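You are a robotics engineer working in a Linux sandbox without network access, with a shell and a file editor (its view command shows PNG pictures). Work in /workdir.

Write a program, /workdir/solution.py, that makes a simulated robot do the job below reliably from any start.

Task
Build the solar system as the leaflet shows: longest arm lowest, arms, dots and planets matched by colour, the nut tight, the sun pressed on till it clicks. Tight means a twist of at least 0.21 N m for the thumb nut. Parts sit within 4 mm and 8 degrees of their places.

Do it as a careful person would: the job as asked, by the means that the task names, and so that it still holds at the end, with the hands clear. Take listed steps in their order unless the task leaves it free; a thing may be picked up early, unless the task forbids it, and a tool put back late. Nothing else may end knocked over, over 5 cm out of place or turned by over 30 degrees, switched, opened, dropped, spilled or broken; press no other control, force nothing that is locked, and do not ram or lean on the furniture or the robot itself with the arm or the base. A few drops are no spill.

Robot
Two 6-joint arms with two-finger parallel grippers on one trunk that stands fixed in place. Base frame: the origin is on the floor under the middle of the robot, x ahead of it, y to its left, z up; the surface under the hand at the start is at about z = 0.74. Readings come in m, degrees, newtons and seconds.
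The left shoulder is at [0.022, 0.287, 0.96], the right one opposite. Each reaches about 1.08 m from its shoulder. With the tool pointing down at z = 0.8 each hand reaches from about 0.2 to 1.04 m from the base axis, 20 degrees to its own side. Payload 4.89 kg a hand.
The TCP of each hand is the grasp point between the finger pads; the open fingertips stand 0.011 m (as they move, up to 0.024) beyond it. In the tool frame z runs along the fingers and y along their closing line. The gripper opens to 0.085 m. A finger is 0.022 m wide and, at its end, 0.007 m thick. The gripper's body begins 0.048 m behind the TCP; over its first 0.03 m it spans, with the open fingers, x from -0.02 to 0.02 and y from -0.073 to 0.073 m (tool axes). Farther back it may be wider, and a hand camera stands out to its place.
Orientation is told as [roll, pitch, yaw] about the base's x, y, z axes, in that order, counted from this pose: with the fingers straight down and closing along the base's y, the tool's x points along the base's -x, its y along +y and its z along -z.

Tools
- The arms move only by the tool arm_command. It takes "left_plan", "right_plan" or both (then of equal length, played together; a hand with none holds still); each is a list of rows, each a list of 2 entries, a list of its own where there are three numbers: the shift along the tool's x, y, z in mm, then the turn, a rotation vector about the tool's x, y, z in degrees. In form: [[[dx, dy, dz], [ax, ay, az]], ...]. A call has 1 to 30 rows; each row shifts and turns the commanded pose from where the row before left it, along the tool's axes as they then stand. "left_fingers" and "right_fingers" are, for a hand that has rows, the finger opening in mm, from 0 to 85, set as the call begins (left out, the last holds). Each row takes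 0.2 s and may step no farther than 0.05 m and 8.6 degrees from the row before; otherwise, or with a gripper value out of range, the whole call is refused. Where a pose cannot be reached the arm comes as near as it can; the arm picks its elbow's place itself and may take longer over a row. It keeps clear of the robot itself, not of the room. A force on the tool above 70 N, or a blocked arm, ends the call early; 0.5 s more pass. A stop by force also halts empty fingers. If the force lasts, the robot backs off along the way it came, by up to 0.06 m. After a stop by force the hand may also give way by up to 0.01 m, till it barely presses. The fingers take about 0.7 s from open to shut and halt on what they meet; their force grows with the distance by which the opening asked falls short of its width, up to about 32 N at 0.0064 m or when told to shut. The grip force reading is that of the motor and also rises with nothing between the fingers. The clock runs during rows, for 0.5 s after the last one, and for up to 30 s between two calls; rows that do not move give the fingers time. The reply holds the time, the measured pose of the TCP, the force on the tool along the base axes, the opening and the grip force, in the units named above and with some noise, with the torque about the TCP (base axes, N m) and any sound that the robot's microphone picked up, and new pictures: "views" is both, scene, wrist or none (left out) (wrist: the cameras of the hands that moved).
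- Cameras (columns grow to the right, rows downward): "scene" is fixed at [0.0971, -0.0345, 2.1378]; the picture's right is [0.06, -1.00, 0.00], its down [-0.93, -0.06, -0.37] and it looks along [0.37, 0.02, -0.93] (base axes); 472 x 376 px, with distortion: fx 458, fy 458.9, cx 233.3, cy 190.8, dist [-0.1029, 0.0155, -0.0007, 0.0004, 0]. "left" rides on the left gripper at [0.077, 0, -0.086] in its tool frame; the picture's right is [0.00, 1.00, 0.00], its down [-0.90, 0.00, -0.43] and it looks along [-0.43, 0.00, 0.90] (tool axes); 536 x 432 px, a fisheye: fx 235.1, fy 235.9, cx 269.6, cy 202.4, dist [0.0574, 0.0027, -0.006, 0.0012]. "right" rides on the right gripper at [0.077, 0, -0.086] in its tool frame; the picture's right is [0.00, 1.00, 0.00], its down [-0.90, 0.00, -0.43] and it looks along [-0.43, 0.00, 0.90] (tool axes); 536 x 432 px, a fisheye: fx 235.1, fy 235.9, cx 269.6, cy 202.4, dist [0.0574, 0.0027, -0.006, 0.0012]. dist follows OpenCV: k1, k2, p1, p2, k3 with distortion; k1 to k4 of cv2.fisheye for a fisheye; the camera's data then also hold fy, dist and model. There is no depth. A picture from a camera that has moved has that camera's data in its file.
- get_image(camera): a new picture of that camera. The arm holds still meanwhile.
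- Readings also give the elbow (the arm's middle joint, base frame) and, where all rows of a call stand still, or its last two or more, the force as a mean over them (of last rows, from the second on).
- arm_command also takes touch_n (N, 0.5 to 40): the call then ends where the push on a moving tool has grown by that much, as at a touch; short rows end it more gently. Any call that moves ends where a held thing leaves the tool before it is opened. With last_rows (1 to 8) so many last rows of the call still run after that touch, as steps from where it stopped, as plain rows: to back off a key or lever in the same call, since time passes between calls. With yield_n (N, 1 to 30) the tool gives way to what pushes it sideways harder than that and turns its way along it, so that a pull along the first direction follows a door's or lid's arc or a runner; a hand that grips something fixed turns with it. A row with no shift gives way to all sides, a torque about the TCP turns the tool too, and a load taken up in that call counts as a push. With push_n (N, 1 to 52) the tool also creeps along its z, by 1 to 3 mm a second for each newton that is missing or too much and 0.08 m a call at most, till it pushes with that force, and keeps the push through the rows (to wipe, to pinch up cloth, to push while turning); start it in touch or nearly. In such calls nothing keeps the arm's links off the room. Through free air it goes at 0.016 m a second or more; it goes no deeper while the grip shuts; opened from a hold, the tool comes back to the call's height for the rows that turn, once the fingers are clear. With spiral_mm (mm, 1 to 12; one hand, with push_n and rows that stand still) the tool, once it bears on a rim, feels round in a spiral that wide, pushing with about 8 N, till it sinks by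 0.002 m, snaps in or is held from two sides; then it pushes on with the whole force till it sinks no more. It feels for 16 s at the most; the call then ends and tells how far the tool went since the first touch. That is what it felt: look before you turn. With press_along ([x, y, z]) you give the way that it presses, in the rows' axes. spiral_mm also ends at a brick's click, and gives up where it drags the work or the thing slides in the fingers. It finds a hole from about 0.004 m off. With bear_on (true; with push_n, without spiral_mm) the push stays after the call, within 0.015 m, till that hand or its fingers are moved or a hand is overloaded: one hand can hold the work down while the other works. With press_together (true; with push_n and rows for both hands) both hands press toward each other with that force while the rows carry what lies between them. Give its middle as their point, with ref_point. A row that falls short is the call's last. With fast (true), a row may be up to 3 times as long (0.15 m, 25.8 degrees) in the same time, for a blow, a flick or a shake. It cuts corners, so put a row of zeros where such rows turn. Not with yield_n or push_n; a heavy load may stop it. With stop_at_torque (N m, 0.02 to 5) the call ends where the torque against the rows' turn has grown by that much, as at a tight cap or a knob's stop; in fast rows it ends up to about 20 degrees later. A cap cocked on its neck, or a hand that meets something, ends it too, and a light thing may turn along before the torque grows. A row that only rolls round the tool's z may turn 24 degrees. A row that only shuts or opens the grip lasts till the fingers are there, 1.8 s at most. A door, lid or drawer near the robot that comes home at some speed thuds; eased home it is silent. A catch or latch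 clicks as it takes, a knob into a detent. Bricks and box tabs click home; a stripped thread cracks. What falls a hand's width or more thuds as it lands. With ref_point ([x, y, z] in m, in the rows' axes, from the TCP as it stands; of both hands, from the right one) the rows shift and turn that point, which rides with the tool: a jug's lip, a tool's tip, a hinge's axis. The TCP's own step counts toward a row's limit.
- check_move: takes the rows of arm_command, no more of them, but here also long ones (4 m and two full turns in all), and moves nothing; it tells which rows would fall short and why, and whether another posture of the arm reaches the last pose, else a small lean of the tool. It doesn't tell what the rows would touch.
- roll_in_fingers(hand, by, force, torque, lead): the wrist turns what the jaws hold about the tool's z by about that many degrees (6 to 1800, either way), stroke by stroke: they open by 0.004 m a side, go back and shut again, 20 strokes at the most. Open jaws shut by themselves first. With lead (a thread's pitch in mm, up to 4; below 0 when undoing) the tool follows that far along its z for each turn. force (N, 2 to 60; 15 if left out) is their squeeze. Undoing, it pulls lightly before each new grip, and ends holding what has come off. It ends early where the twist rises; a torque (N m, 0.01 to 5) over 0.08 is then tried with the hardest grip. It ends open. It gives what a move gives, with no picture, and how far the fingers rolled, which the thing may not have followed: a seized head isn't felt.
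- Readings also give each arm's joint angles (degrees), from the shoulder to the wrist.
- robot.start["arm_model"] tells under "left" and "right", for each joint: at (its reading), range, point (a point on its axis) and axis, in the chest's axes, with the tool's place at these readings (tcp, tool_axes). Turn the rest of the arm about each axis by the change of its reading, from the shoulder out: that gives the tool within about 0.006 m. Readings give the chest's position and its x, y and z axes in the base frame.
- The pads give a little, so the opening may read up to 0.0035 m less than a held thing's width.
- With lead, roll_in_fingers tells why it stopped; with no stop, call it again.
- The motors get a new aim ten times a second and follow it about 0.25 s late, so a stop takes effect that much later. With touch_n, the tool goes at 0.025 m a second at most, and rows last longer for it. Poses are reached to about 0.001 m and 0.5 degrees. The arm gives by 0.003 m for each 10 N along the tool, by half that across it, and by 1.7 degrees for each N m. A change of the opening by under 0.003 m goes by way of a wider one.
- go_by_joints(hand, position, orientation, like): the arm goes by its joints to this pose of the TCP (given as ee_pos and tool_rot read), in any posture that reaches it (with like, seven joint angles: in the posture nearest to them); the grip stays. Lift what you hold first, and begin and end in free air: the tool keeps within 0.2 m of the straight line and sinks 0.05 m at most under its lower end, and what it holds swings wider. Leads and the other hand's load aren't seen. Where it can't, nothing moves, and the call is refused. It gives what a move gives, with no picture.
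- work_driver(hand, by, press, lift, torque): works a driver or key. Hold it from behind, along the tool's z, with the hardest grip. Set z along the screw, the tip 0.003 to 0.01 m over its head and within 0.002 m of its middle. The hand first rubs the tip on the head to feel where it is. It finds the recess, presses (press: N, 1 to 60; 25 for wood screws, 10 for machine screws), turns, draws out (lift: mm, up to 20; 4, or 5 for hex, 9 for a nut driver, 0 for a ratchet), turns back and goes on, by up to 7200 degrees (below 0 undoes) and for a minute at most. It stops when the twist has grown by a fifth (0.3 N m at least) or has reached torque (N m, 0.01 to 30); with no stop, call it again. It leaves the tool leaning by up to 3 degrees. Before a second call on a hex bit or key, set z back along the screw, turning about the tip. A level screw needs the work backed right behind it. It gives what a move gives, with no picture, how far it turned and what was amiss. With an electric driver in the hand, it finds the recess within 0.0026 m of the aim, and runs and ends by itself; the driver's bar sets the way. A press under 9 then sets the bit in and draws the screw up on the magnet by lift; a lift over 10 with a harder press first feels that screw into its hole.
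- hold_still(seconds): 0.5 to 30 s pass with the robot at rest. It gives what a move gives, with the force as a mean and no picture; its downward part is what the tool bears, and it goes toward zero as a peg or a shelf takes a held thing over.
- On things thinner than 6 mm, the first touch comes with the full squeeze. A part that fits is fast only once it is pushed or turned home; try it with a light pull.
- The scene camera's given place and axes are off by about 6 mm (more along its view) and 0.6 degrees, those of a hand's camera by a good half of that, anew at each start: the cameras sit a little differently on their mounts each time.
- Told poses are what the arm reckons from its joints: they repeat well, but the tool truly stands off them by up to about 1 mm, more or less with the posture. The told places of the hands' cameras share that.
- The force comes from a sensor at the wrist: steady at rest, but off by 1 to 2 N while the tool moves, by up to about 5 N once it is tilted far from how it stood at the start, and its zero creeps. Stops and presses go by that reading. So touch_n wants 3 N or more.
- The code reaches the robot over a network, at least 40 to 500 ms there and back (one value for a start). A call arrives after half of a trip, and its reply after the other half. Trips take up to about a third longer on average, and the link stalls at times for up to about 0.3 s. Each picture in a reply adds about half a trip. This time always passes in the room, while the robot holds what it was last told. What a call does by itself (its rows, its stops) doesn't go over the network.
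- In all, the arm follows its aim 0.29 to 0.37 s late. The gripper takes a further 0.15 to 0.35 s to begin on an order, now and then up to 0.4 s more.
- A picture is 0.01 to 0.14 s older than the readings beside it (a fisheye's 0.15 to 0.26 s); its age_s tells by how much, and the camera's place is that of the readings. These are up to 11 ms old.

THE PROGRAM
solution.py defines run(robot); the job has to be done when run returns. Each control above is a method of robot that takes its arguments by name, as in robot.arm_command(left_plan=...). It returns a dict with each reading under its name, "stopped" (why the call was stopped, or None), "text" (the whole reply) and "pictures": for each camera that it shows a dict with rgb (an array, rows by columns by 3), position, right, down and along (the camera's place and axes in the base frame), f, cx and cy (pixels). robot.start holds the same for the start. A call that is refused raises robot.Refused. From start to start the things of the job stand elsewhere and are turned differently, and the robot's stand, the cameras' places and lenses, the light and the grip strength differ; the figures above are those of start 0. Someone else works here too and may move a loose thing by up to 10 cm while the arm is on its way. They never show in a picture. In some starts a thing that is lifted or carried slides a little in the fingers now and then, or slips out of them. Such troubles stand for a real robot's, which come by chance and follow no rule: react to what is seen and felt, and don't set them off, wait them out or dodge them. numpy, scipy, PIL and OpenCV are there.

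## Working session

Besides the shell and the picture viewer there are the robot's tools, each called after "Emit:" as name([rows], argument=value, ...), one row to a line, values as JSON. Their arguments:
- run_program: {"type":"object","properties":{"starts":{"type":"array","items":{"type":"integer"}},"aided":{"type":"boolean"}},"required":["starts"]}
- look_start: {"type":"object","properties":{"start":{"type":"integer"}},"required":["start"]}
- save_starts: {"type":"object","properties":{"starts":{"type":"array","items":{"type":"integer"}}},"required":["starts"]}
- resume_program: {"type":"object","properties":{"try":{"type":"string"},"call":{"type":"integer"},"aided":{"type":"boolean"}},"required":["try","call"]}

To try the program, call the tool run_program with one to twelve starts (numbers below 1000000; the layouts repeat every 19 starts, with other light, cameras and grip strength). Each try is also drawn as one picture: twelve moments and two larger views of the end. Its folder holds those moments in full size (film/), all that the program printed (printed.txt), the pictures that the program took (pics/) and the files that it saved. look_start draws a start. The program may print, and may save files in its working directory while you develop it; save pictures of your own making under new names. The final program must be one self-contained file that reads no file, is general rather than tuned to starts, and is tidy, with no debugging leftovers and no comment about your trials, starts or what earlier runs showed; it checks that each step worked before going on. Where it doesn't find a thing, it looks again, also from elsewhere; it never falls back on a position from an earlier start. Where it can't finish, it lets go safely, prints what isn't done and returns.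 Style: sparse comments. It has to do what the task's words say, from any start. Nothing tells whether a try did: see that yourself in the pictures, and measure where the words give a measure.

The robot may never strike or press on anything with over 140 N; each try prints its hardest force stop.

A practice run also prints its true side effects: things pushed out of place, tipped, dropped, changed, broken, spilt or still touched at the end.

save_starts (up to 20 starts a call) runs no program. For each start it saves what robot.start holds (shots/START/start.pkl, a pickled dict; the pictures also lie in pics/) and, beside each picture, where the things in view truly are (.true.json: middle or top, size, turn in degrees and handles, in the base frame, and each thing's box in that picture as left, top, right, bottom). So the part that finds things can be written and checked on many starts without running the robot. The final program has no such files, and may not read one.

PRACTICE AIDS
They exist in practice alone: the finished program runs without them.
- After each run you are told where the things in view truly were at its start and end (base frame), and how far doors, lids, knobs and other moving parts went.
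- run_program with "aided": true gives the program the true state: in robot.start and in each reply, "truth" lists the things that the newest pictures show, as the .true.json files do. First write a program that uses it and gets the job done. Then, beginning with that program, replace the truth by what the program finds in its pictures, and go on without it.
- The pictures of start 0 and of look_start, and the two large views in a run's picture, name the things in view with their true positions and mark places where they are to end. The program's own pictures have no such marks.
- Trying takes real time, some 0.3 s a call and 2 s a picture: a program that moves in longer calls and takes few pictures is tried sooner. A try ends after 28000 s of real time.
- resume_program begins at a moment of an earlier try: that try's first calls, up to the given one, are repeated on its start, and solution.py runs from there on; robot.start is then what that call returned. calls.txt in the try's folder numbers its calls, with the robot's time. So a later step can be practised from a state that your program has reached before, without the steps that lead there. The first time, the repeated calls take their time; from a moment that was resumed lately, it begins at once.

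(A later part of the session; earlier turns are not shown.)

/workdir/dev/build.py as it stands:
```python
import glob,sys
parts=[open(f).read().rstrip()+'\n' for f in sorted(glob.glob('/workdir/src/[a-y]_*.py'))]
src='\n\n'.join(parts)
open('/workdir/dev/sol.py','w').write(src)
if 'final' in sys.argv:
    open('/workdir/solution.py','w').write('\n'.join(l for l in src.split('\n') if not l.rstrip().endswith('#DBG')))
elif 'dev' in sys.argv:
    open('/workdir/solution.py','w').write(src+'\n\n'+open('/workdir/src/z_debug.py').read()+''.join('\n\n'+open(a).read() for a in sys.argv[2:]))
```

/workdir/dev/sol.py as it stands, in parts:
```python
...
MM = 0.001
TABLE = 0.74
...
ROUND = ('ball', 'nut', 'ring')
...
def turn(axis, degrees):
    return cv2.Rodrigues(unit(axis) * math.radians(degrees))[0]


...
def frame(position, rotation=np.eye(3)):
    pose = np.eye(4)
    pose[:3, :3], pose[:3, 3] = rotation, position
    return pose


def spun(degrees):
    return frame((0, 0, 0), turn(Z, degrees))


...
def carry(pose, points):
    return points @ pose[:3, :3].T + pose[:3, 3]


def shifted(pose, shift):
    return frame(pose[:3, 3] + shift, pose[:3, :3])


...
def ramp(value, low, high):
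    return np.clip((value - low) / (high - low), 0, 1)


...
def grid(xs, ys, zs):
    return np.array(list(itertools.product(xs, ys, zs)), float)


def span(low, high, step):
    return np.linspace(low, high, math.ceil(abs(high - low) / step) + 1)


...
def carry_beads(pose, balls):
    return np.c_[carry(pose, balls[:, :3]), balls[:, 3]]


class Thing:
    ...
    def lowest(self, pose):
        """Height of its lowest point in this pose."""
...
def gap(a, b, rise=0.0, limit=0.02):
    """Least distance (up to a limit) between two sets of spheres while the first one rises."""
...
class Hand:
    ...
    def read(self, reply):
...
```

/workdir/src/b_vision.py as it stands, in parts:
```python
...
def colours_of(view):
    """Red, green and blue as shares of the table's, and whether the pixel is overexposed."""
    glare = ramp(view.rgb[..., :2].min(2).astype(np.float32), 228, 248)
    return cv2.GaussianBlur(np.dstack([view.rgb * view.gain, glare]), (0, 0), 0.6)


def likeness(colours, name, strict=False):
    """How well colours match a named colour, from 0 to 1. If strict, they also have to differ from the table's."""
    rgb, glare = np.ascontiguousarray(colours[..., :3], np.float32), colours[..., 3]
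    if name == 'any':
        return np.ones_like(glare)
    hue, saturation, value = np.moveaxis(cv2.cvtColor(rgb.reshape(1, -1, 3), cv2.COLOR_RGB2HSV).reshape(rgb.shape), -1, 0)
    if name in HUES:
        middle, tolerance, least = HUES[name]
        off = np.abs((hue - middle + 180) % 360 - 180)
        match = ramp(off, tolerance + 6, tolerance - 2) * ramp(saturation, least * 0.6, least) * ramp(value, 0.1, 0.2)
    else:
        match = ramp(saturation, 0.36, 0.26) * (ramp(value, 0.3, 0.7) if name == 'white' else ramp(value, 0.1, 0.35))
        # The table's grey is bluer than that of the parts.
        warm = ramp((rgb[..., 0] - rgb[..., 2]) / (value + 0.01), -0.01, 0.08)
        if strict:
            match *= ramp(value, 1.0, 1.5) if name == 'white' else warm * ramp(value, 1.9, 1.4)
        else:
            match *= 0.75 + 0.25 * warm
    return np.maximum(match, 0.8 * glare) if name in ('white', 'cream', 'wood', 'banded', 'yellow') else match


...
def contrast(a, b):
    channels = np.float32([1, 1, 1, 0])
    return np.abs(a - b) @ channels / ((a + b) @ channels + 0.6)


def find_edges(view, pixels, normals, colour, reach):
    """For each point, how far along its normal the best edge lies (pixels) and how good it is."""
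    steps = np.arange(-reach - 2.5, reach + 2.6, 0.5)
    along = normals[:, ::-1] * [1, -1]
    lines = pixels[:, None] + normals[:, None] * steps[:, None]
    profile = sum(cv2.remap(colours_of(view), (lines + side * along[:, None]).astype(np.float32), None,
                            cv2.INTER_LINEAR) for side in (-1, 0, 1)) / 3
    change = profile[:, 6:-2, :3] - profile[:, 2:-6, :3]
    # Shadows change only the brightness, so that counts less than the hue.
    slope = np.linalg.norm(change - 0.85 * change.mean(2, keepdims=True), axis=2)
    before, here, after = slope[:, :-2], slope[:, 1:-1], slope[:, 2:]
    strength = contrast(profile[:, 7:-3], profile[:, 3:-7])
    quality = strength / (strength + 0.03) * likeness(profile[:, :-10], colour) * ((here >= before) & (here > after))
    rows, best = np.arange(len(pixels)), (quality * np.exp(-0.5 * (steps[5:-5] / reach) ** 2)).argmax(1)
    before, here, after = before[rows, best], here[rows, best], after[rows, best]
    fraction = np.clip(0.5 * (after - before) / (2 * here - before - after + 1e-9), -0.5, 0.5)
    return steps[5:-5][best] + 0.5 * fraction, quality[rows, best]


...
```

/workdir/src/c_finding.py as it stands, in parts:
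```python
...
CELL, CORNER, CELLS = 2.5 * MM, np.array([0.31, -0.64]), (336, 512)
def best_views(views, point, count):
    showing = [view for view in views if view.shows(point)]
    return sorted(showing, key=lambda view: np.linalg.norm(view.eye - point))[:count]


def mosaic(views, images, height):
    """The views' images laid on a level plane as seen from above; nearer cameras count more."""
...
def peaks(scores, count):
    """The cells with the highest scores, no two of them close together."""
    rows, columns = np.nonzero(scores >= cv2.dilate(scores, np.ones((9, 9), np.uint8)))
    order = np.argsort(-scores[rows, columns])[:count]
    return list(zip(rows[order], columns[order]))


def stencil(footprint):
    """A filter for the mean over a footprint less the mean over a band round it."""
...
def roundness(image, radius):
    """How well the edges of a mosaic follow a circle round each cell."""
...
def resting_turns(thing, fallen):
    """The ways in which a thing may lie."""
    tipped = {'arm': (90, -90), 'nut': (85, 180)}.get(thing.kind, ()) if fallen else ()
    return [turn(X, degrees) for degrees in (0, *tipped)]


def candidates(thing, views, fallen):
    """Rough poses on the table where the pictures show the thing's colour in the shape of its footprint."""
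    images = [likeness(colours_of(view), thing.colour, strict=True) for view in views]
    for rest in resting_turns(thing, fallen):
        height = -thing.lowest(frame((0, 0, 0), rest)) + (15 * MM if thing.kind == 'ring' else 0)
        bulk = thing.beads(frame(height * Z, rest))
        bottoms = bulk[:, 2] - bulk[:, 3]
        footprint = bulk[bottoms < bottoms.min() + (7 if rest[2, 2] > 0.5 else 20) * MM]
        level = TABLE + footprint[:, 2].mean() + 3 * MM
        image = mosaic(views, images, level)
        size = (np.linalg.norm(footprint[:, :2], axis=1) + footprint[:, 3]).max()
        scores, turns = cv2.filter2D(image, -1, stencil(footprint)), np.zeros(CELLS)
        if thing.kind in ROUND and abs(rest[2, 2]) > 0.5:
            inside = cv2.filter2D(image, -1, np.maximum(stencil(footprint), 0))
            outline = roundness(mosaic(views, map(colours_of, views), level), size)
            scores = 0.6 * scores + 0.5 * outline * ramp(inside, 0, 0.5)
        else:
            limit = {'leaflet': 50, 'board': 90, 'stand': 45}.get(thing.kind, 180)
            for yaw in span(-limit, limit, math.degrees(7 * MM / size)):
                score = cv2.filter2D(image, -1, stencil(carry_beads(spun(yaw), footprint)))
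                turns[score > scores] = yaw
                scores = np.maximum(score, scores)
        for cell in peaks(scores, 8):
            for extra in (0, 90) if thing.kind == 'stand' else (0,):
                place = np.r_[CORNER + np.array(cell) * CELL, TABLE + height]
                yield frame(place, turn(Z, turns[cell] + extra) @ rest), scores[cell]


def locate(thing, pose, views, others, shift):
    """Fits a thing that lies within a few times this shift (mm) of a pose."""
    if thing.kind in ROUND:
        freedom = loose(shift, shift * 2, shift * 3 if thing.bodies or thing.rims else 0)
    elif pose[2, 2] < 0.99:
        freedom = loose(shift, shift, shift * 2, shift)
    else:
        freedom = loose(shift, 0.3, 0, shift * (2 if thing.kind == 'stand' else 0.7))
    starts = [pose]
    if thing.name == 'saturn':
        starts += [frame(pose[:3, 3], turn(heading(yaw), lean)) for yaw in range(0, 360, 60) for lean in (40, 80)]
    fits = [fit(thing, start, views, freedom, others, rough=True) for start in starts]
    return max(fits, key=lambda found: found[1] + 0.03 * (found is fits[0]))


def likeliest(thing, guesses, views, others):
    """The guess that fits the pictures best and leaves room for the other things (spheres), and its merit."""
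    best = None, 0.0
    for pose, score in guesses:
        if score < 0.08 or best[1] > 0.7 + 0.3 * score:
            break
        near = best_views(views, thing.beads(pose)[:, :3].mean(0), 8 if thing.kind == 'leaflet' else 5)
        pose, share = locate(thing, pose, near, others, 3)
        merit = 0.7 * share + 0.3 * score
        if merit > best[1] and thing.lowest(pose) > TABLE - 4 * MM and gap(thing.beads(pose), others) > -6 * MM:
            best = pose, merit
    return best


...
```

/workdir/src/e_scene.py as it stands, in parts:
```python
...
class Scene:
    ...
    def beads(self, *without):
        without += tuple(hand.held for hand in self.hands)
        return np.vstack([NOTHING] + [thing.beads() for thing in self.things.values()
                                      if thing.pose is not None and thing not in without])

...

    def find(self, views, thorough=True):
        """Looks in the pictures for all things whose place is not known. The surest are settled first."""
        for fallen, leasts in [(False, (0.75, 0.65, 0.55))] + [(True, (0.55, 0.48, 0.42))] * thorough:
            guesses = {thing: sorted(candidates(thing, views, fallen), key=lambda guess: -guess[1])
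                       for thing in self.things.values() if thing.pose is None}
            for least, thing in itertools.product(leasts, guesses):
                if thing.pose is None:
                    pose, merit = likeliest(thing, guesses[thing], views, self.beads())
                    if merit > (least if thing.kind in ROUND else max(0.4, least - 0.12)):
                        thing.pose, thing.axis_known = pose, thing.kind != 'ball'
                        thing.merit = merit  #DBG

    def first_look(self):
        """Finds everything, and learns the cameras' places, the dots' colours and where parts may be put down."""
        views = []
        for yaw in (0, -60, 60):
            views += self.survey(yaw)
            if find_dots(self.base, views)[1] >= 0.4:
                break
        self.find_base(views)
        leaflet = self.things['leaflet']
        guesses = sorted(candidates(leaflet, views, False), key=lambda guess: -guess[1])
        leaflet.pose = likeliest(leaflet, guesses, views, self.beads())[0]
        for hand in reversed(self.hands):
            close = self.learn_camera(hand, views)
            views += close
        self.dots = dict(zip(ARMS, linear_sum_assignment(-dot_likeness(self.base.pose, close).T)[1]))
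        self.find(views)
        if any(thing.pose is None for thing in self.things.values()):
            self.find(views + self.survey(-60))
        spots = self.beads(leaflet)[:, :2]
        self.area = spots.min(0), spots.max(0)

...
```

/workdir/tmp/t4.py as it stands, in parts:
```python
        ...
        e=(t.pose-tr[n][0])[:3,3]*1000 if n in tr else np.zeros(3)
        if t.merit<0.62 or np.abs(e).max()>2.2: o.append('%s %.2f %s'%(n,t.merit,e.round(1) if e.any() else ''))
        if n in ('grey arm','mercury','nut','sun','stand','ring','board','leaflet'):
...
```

View /workdir/tmp/a.png

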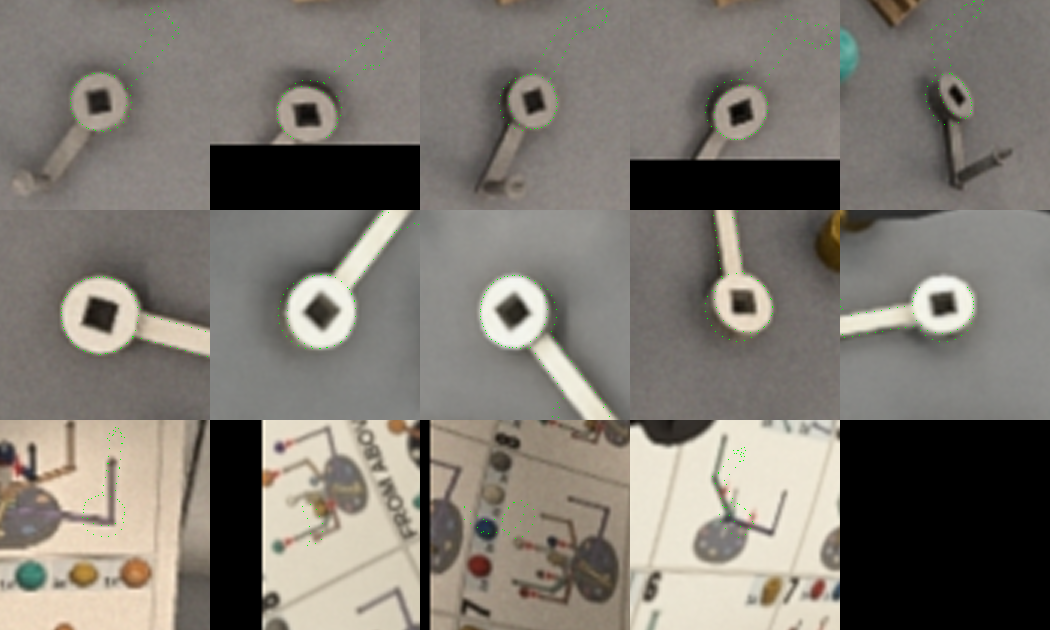

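```bash
cd /workdir && python3 - <<'E'
s=open('src/b_vision.py').read()
s=s.replace("""    strength = contrast(profile[:, 7:-3], profile[:, 3:-7])
    quality = strength / (strength + 0.03) *""","""    strength = contrast(profile[:, 7:-3], profile[:, 3:-7]) ** 2
    quality = strength / (strength + 6e-4) *""")
s=s.replace("""        warm = ramp((rgb[..., 0] - rgb[..., 2]) / (value + 0.01), -0.01, 0.08)
        if strict:
            match *= ramp(value, 1.0, 1.5) if name == 'white' else warm * ramp(value, 1.9, 1.4)
        else:
            match *= 0.75 + 0.25 * warm
""","""        warm = ramp((rgb[..., 0] - rgb[..., 2]) / (value + 0.01), -0.03, 0.13)
        if not strict:
            match *= 0.7 + 0.3 * warm
        elif name == 'white':
            match *= ramp(value, 1.0, 1.5)
        else:
            match *= (0.7 * warm + 0.3 * ramp(value, 0.8, 1.3)) * ramp(value, 1.9, 1.5)
""")
open('src/b_vision.py','w').write(s)
s=open('src/c_finding.py').read()
a=s.index("def candidates("); b=s.index("def locate(")
s=s[:a]+'''def guesses(thing, views, fallen):
    """Rough poses where the pictures show the thing's colour in the shape of its footprint, with their scores."""
    images = [likeness(colours_of(view), thing.colour, strict=True) for view in views]
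    found = []
    for rest in resting_turns(thing, fallen):
        height = -thing.lowest(frame((0, 0, 0), rest)) + (15 * MM if thing.kind == 'ring' else 0)
        bulk = thing.beads(frame(height * Z, rest))
        bottoms = bulk[:, 2] - bulk[:, 3]
        footprint = bulk[bottoms < bottoms.min() + (7 if rest[2, 2] > 0.5 else 20) * MM]
        level = TABLE + footprint[:, 2].mean() + 3 * MM
        size = (np.linalg.norm(footprint[:, :2], axis=1) + footprint[:, 3]).max()
        image, bonus = mosaic(views, images, level), 0
        if thing.kind in ROUND and abs(rest[2, 2]) > 0.5:
            inside = ramp(cv2.filter2D(image, -1, np.maximum(stencil(footprint), 0)), 0, 0.5)
            image, bonus = 0.6 * image, 0.5 * inside * roundness(mosaic(views, map(colours_of, views), level), size)
            sectors = [[0]]
        else:
            middles = {'leaflet': (0,), 'board': (0, 90), 'stand': (0, 90)}.get(thing.kind, (0, 90, 180, 270))
            sectors = [middle + span(-45, 45, math.degrees(7 * MM / size)) for middle in middles]
        for yaws in sectors:
            scores = [cv2.filter2D(image, -1, stencil(carry_beads(spun(yaw), footprint))) + bonus for yaw in yaws]
            for cell in peaks(np.max(scores, axis=0), 6 if size > 0.08 else 20):
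                score, yaw = max(zip((plane[cell] for plane in scores), yaws))
                found.append((frame(np.r_[CORNER + np.array(cell) * CELL, TABLE + height], turn(Z, yaw) @ rest), score))
    return sorted(found, key=lambda guess: -guess[1])


'''+s[b:]
a=s.index("def likeliest("); b=s.index("        near = best_views(views, thing.beads(pose)")
s=s[:a]+'''def likeliest(thing, tries, views, others, count=12):
    """Of the first guesses that leave room for the other things (spheres), the one that fits best, and its merit."""
    best = None, 0.0
    for pose, score in itertools.islice((g for g in tries if gap(thing.beads(g[0]), others) > -16 * MM), count):
        if best[1] > 0.6 + 0.3 * score:
            break
'''+s[b:]
s=s.replace("""    for pose, score in itertools.islice((g for g in tries if gap(thing.beads(g[0]), others) > -16 * MM), count):
        if best[1] > 0.6 + 0.3 * score:
            break
""","""    for pose, score in tries:
        if not count or best[1] > 0.6 + 0.3 * score:
            break
        lifted = (shifted(pose, lift * MM * Z) for lift in ((0, 10, 20) if thing.kind in ROUND else (0,)))
        pose = next((p for p in lifted if gap(thing.beads(p), others) > -7 * MM), None)
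        if pose is None:
            continue
        count -= 1
""")
open('src/c_finding.py','w').write(s)
s=open('src/e_scene.py').read()
s=s.replace("""            guesses = {thing: sorted(candidates(thing, views, fallen), key=lambda guess: -guess[1])
                       for thing in self.things.values() if thing.pose is None}
            for least, thing in itertools.product(leasts, guesses):
                if thing.pose is None:
                    pose, merit = likeliest(thing, guesses[thing], views, self.beads())
                    if merit > (least if thing.kind in ROUND else max(0.4, least - 0.12)):""","""            tries = {thing: guesses(thing, views, fallen) for thing in self.things.values() if thing.pose is None}
            for least, thing in itertools.product(leasts, tries):
                if thing.pose is None:
                    extra = self.guesses_on_wood(thing) if fallen else []
                    pose, merit = likeliest(thing, extra + tries[thing], views, self.beads(), 12 + len(extra))
                    if merit > (least if thing.kind in ROUND else max(0.42, least - 0.12)):""")
s=s.replace('''    def find(self, views''','''    def guesses_on_wood(self, thing):
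        """Colours say little against the wood, so there every place is tried."""
        found = []
        for name, x, y, top in (('stand', 14, 28, 15), ('board', 98, 42, 10)):
            support = self.things[name]
            if thing.kind in ROUND and support.pose is not None:
                spots = grid(span(-x, x, 14), span(-y, y, 14), [top]) * MM + thing.foot * Z
                found += [(frame(spot), 0.2) for spot in carry(support.pose, spots)]
        return found

    def find(self, views''')
s=s.replace("""        guesses = sorted(candidates(leaflet, views, False), key=lambda guess: -guess[1])
        leaflet.pose = likeliest(leaflet, guesses, views""","""        leaflet.pose = likeliest(leaflet, guesses(leaflet, views, False), views""")
open('src/e_scene.py','w').write(s)
E
python3 dev/build.py; sed -i 's/t.merit<0.62/t.merit<0.6/' tmp/t4.py; (python3 tmp/t4.py 9:1 9:2 9:5 9:6 9:7 & python3 tmp/t4.py 9:8 9:9 9:10 9:11; wait)
```

```text
8 15s 
9 25s 
10 18s leaflet 0.59 ; ring 0.59 [-0.8 -0.9 -1.3]
11 20s ring 0.59 [-0.  -0.1 -1.3]
1 16s 
2 16s mercury 0.58 
5 16s 
6 16s 
7 15s earth 0.78 [-1.1  1.   2.5]
```

```bash
cd /workdir && ls -la src dev tmp runs | head -120
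```

```text
dev:
total 88
drwxr-xr-x 2 agent agent  4096 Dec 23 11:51 .
drwxr-xr-x 9 agent agent  4096 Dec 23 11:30 ..
-rw-r--r-- 1 agent agent   485 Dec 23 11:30 build.py
-rw-r--r-- 1 agent agent  3061 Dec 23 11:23 cal0.py
-rw-r--r-- 1 agent agent  2453 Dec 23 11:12 lib0.py
-rw-r--r-- 1 agent agent  3627 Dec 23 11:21 lib1.py
-rw-r--r-- 1 agent agent   946 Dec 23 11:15 mont.py
-rw-r--r-- 1 agent agent 55756 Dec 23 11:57 sol.py
-rw-r--r-- 1 agent agent  2069 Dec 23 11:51 vt.py

runs:
total 96
drwxr-xr-x 24 agent agent 4096 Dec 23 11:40 .
drwxr-xr-x  9 agent agent 4096 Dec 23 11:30 ..
drwxr-xr-x  3 agent agent 4096 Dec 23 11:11 002_start1
drwxr-xr-x  4 agent agent 4096 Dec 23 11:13 003_start0
drwxr-xr-x  4 agent agent 4096 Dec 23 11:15 004_start0
drwxr-xr-x  4 agent agent 4096 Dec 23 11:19 005_start0
drwxr-xr-x  4 agent agent 4096 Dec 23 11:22 006_start0
drwxr-xr-x  4 agent agent 4096 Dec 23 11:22 006_start13
drwxr-xr-x  4 agent agent 4096 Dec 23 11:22 006_start3
drwxr-xr-x  4 agent agent 4096 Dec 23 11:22 006_start7
drwxr-xr-x  4 agent agent 4096 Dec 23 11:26 008_start0
drwxr-xr-x  4 agent agent 4096 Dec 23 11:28 008_start19
drwxr-xr-x  4 agent agent 4096 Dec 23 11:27 008_start38
drwxr-xr-x  4 agent agent 4096 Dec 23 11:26 008_start57
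drwxr-xr-x  4 agent agent 4096 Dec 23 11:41 009_start1
drwxr-xr-x  4 agent agent 4096 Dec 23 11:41 009_start10
drwxr-xr-x  4 agent agent 4096 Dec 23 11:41 009_start11
drwxr-xr-x  4 agent agent 4096 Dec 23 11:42 009_start2
drwxr-xr-x  4 agent agent 4096 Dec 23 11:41 009_start4
drwxr-xr-x  4 agent agent 4096 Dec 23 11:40 009_start5
drwxr-xr-x  4 agent agent 4096 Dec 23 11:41 009_start6
drwxr-xr-x  4 agent agent 4096 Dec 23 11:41 009_start7
drwxr-xr-x  4 agent agent 4096 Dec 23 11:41 009_start8
drwxr-xr-x  4 agent agent 4096 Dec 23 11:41 009_start9

src:
total 76
drwxr-xr-x 2 agent agent  4096 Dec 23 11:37 .
drwxr-xr-x 9 agent agent  4096 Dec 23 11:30 ..
-rw-r--r-- 1 agent agent 10385 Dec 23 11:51 a_parts.py
-rw-r--r-- 1 agent agent 13242 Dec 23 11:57 b_vision.py
-rw-r--r-- 1 agent agent 10790 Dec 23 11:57 c_finding.py
-rw-r--r-- 1 agent agent 11407 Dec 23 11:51 d_robot.py
-rw-r--r-- 1 agent agent  9924 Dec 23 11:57 e_scene.py
-rw-r--r-- 1 agent agent  1586 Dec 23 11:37 z_debug.py

tmp:
total 229524
drwxr-xr-x 2 agent agent      4096 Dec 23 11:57 .
drwxr-xr-x 9 agent agent      4096 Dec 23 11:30 ..
-rw-r--r-- 1 agent agent 211360885 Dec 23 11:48 D.pkl
-rw-r--r-- 1 agent agent   1566058 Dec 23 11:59 a.png
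-rw-r--r-- 1 agent agent   2855632 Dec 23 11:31 b.png
-rw-r--r-- 1 agent agent      1185 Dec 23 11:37 fake.py
-rw-r--r-- 1 agent agent       708 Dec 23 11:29 leaf.py
-rw-r--r-- 1 agent agent   2042032 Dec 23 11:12 left0.png
-rw-r--r-- 1 agent agent   2004496 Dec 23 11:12 left1.png
-rw-r--r-- 1 agent agent   2115386 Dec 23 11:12 left2.png
-rw-r--r-- 1 agent agent    726618 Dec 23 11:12 left3.png
-rw-r--r-- 1 agent agent       461 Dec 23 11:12 m.py
-rw-r--r-- 1 agent agent       400 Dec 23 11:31 m2.py
-rw-r--r-- 1 agent agent       926 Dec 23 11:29 mos.py
-rw-r--r-- 1 agent agent      1689 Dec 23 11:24 rect.py
-rw-r--r-- 1 agent agent   2070507 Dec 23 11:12 right0.png
-rw-r--r-- 1 agent agent   1991862 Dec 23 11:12 right1.png
-rw-r--r-- 1 agent agent   1976697 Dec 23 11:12 right2.png
-rw-r--r-- 1 agent agent    672423 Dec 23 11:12 right3.png
-rw-r--r-- 1 agent agent   1698848 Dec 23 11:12 scene0.png
-rw-r--r-- 1 agent agent   1599764 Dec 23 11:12 scene1.png
-rw-r--r-- 1 agent agent   1699463 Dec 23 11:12 scene2.png
-rw-r--r-- 1 agent agent    540724 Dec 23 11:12 scene3.png
-rw-r--r-- 1 agent agent      1691 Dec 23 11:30 t1.py
-rw-r--r-- 1 agent agent       731 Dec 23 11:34 t2.py
-rw-r--r-- 1 agent agent      1198 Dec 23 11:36 t3.py
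-rw-r--r-- 1 agent agent      1251 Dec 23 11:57 t4.py
-rw-r--r-- 1 agent agent       920 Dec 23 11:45 t5.py
-rw-r--r-- 1 agent agent      2030 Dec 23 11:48 t6.py
-rw-r--r-- 1 agent agent       990 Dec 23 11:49 t7.py
-rw-r--r-- 1 agent agent       484 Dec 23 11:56 t8.py
-rw-r--r-- 1 agent agent       439 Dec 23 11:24 tri.py
-rw-r--r-- 1 agent agent       330 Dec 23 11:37 x_survey.py
```

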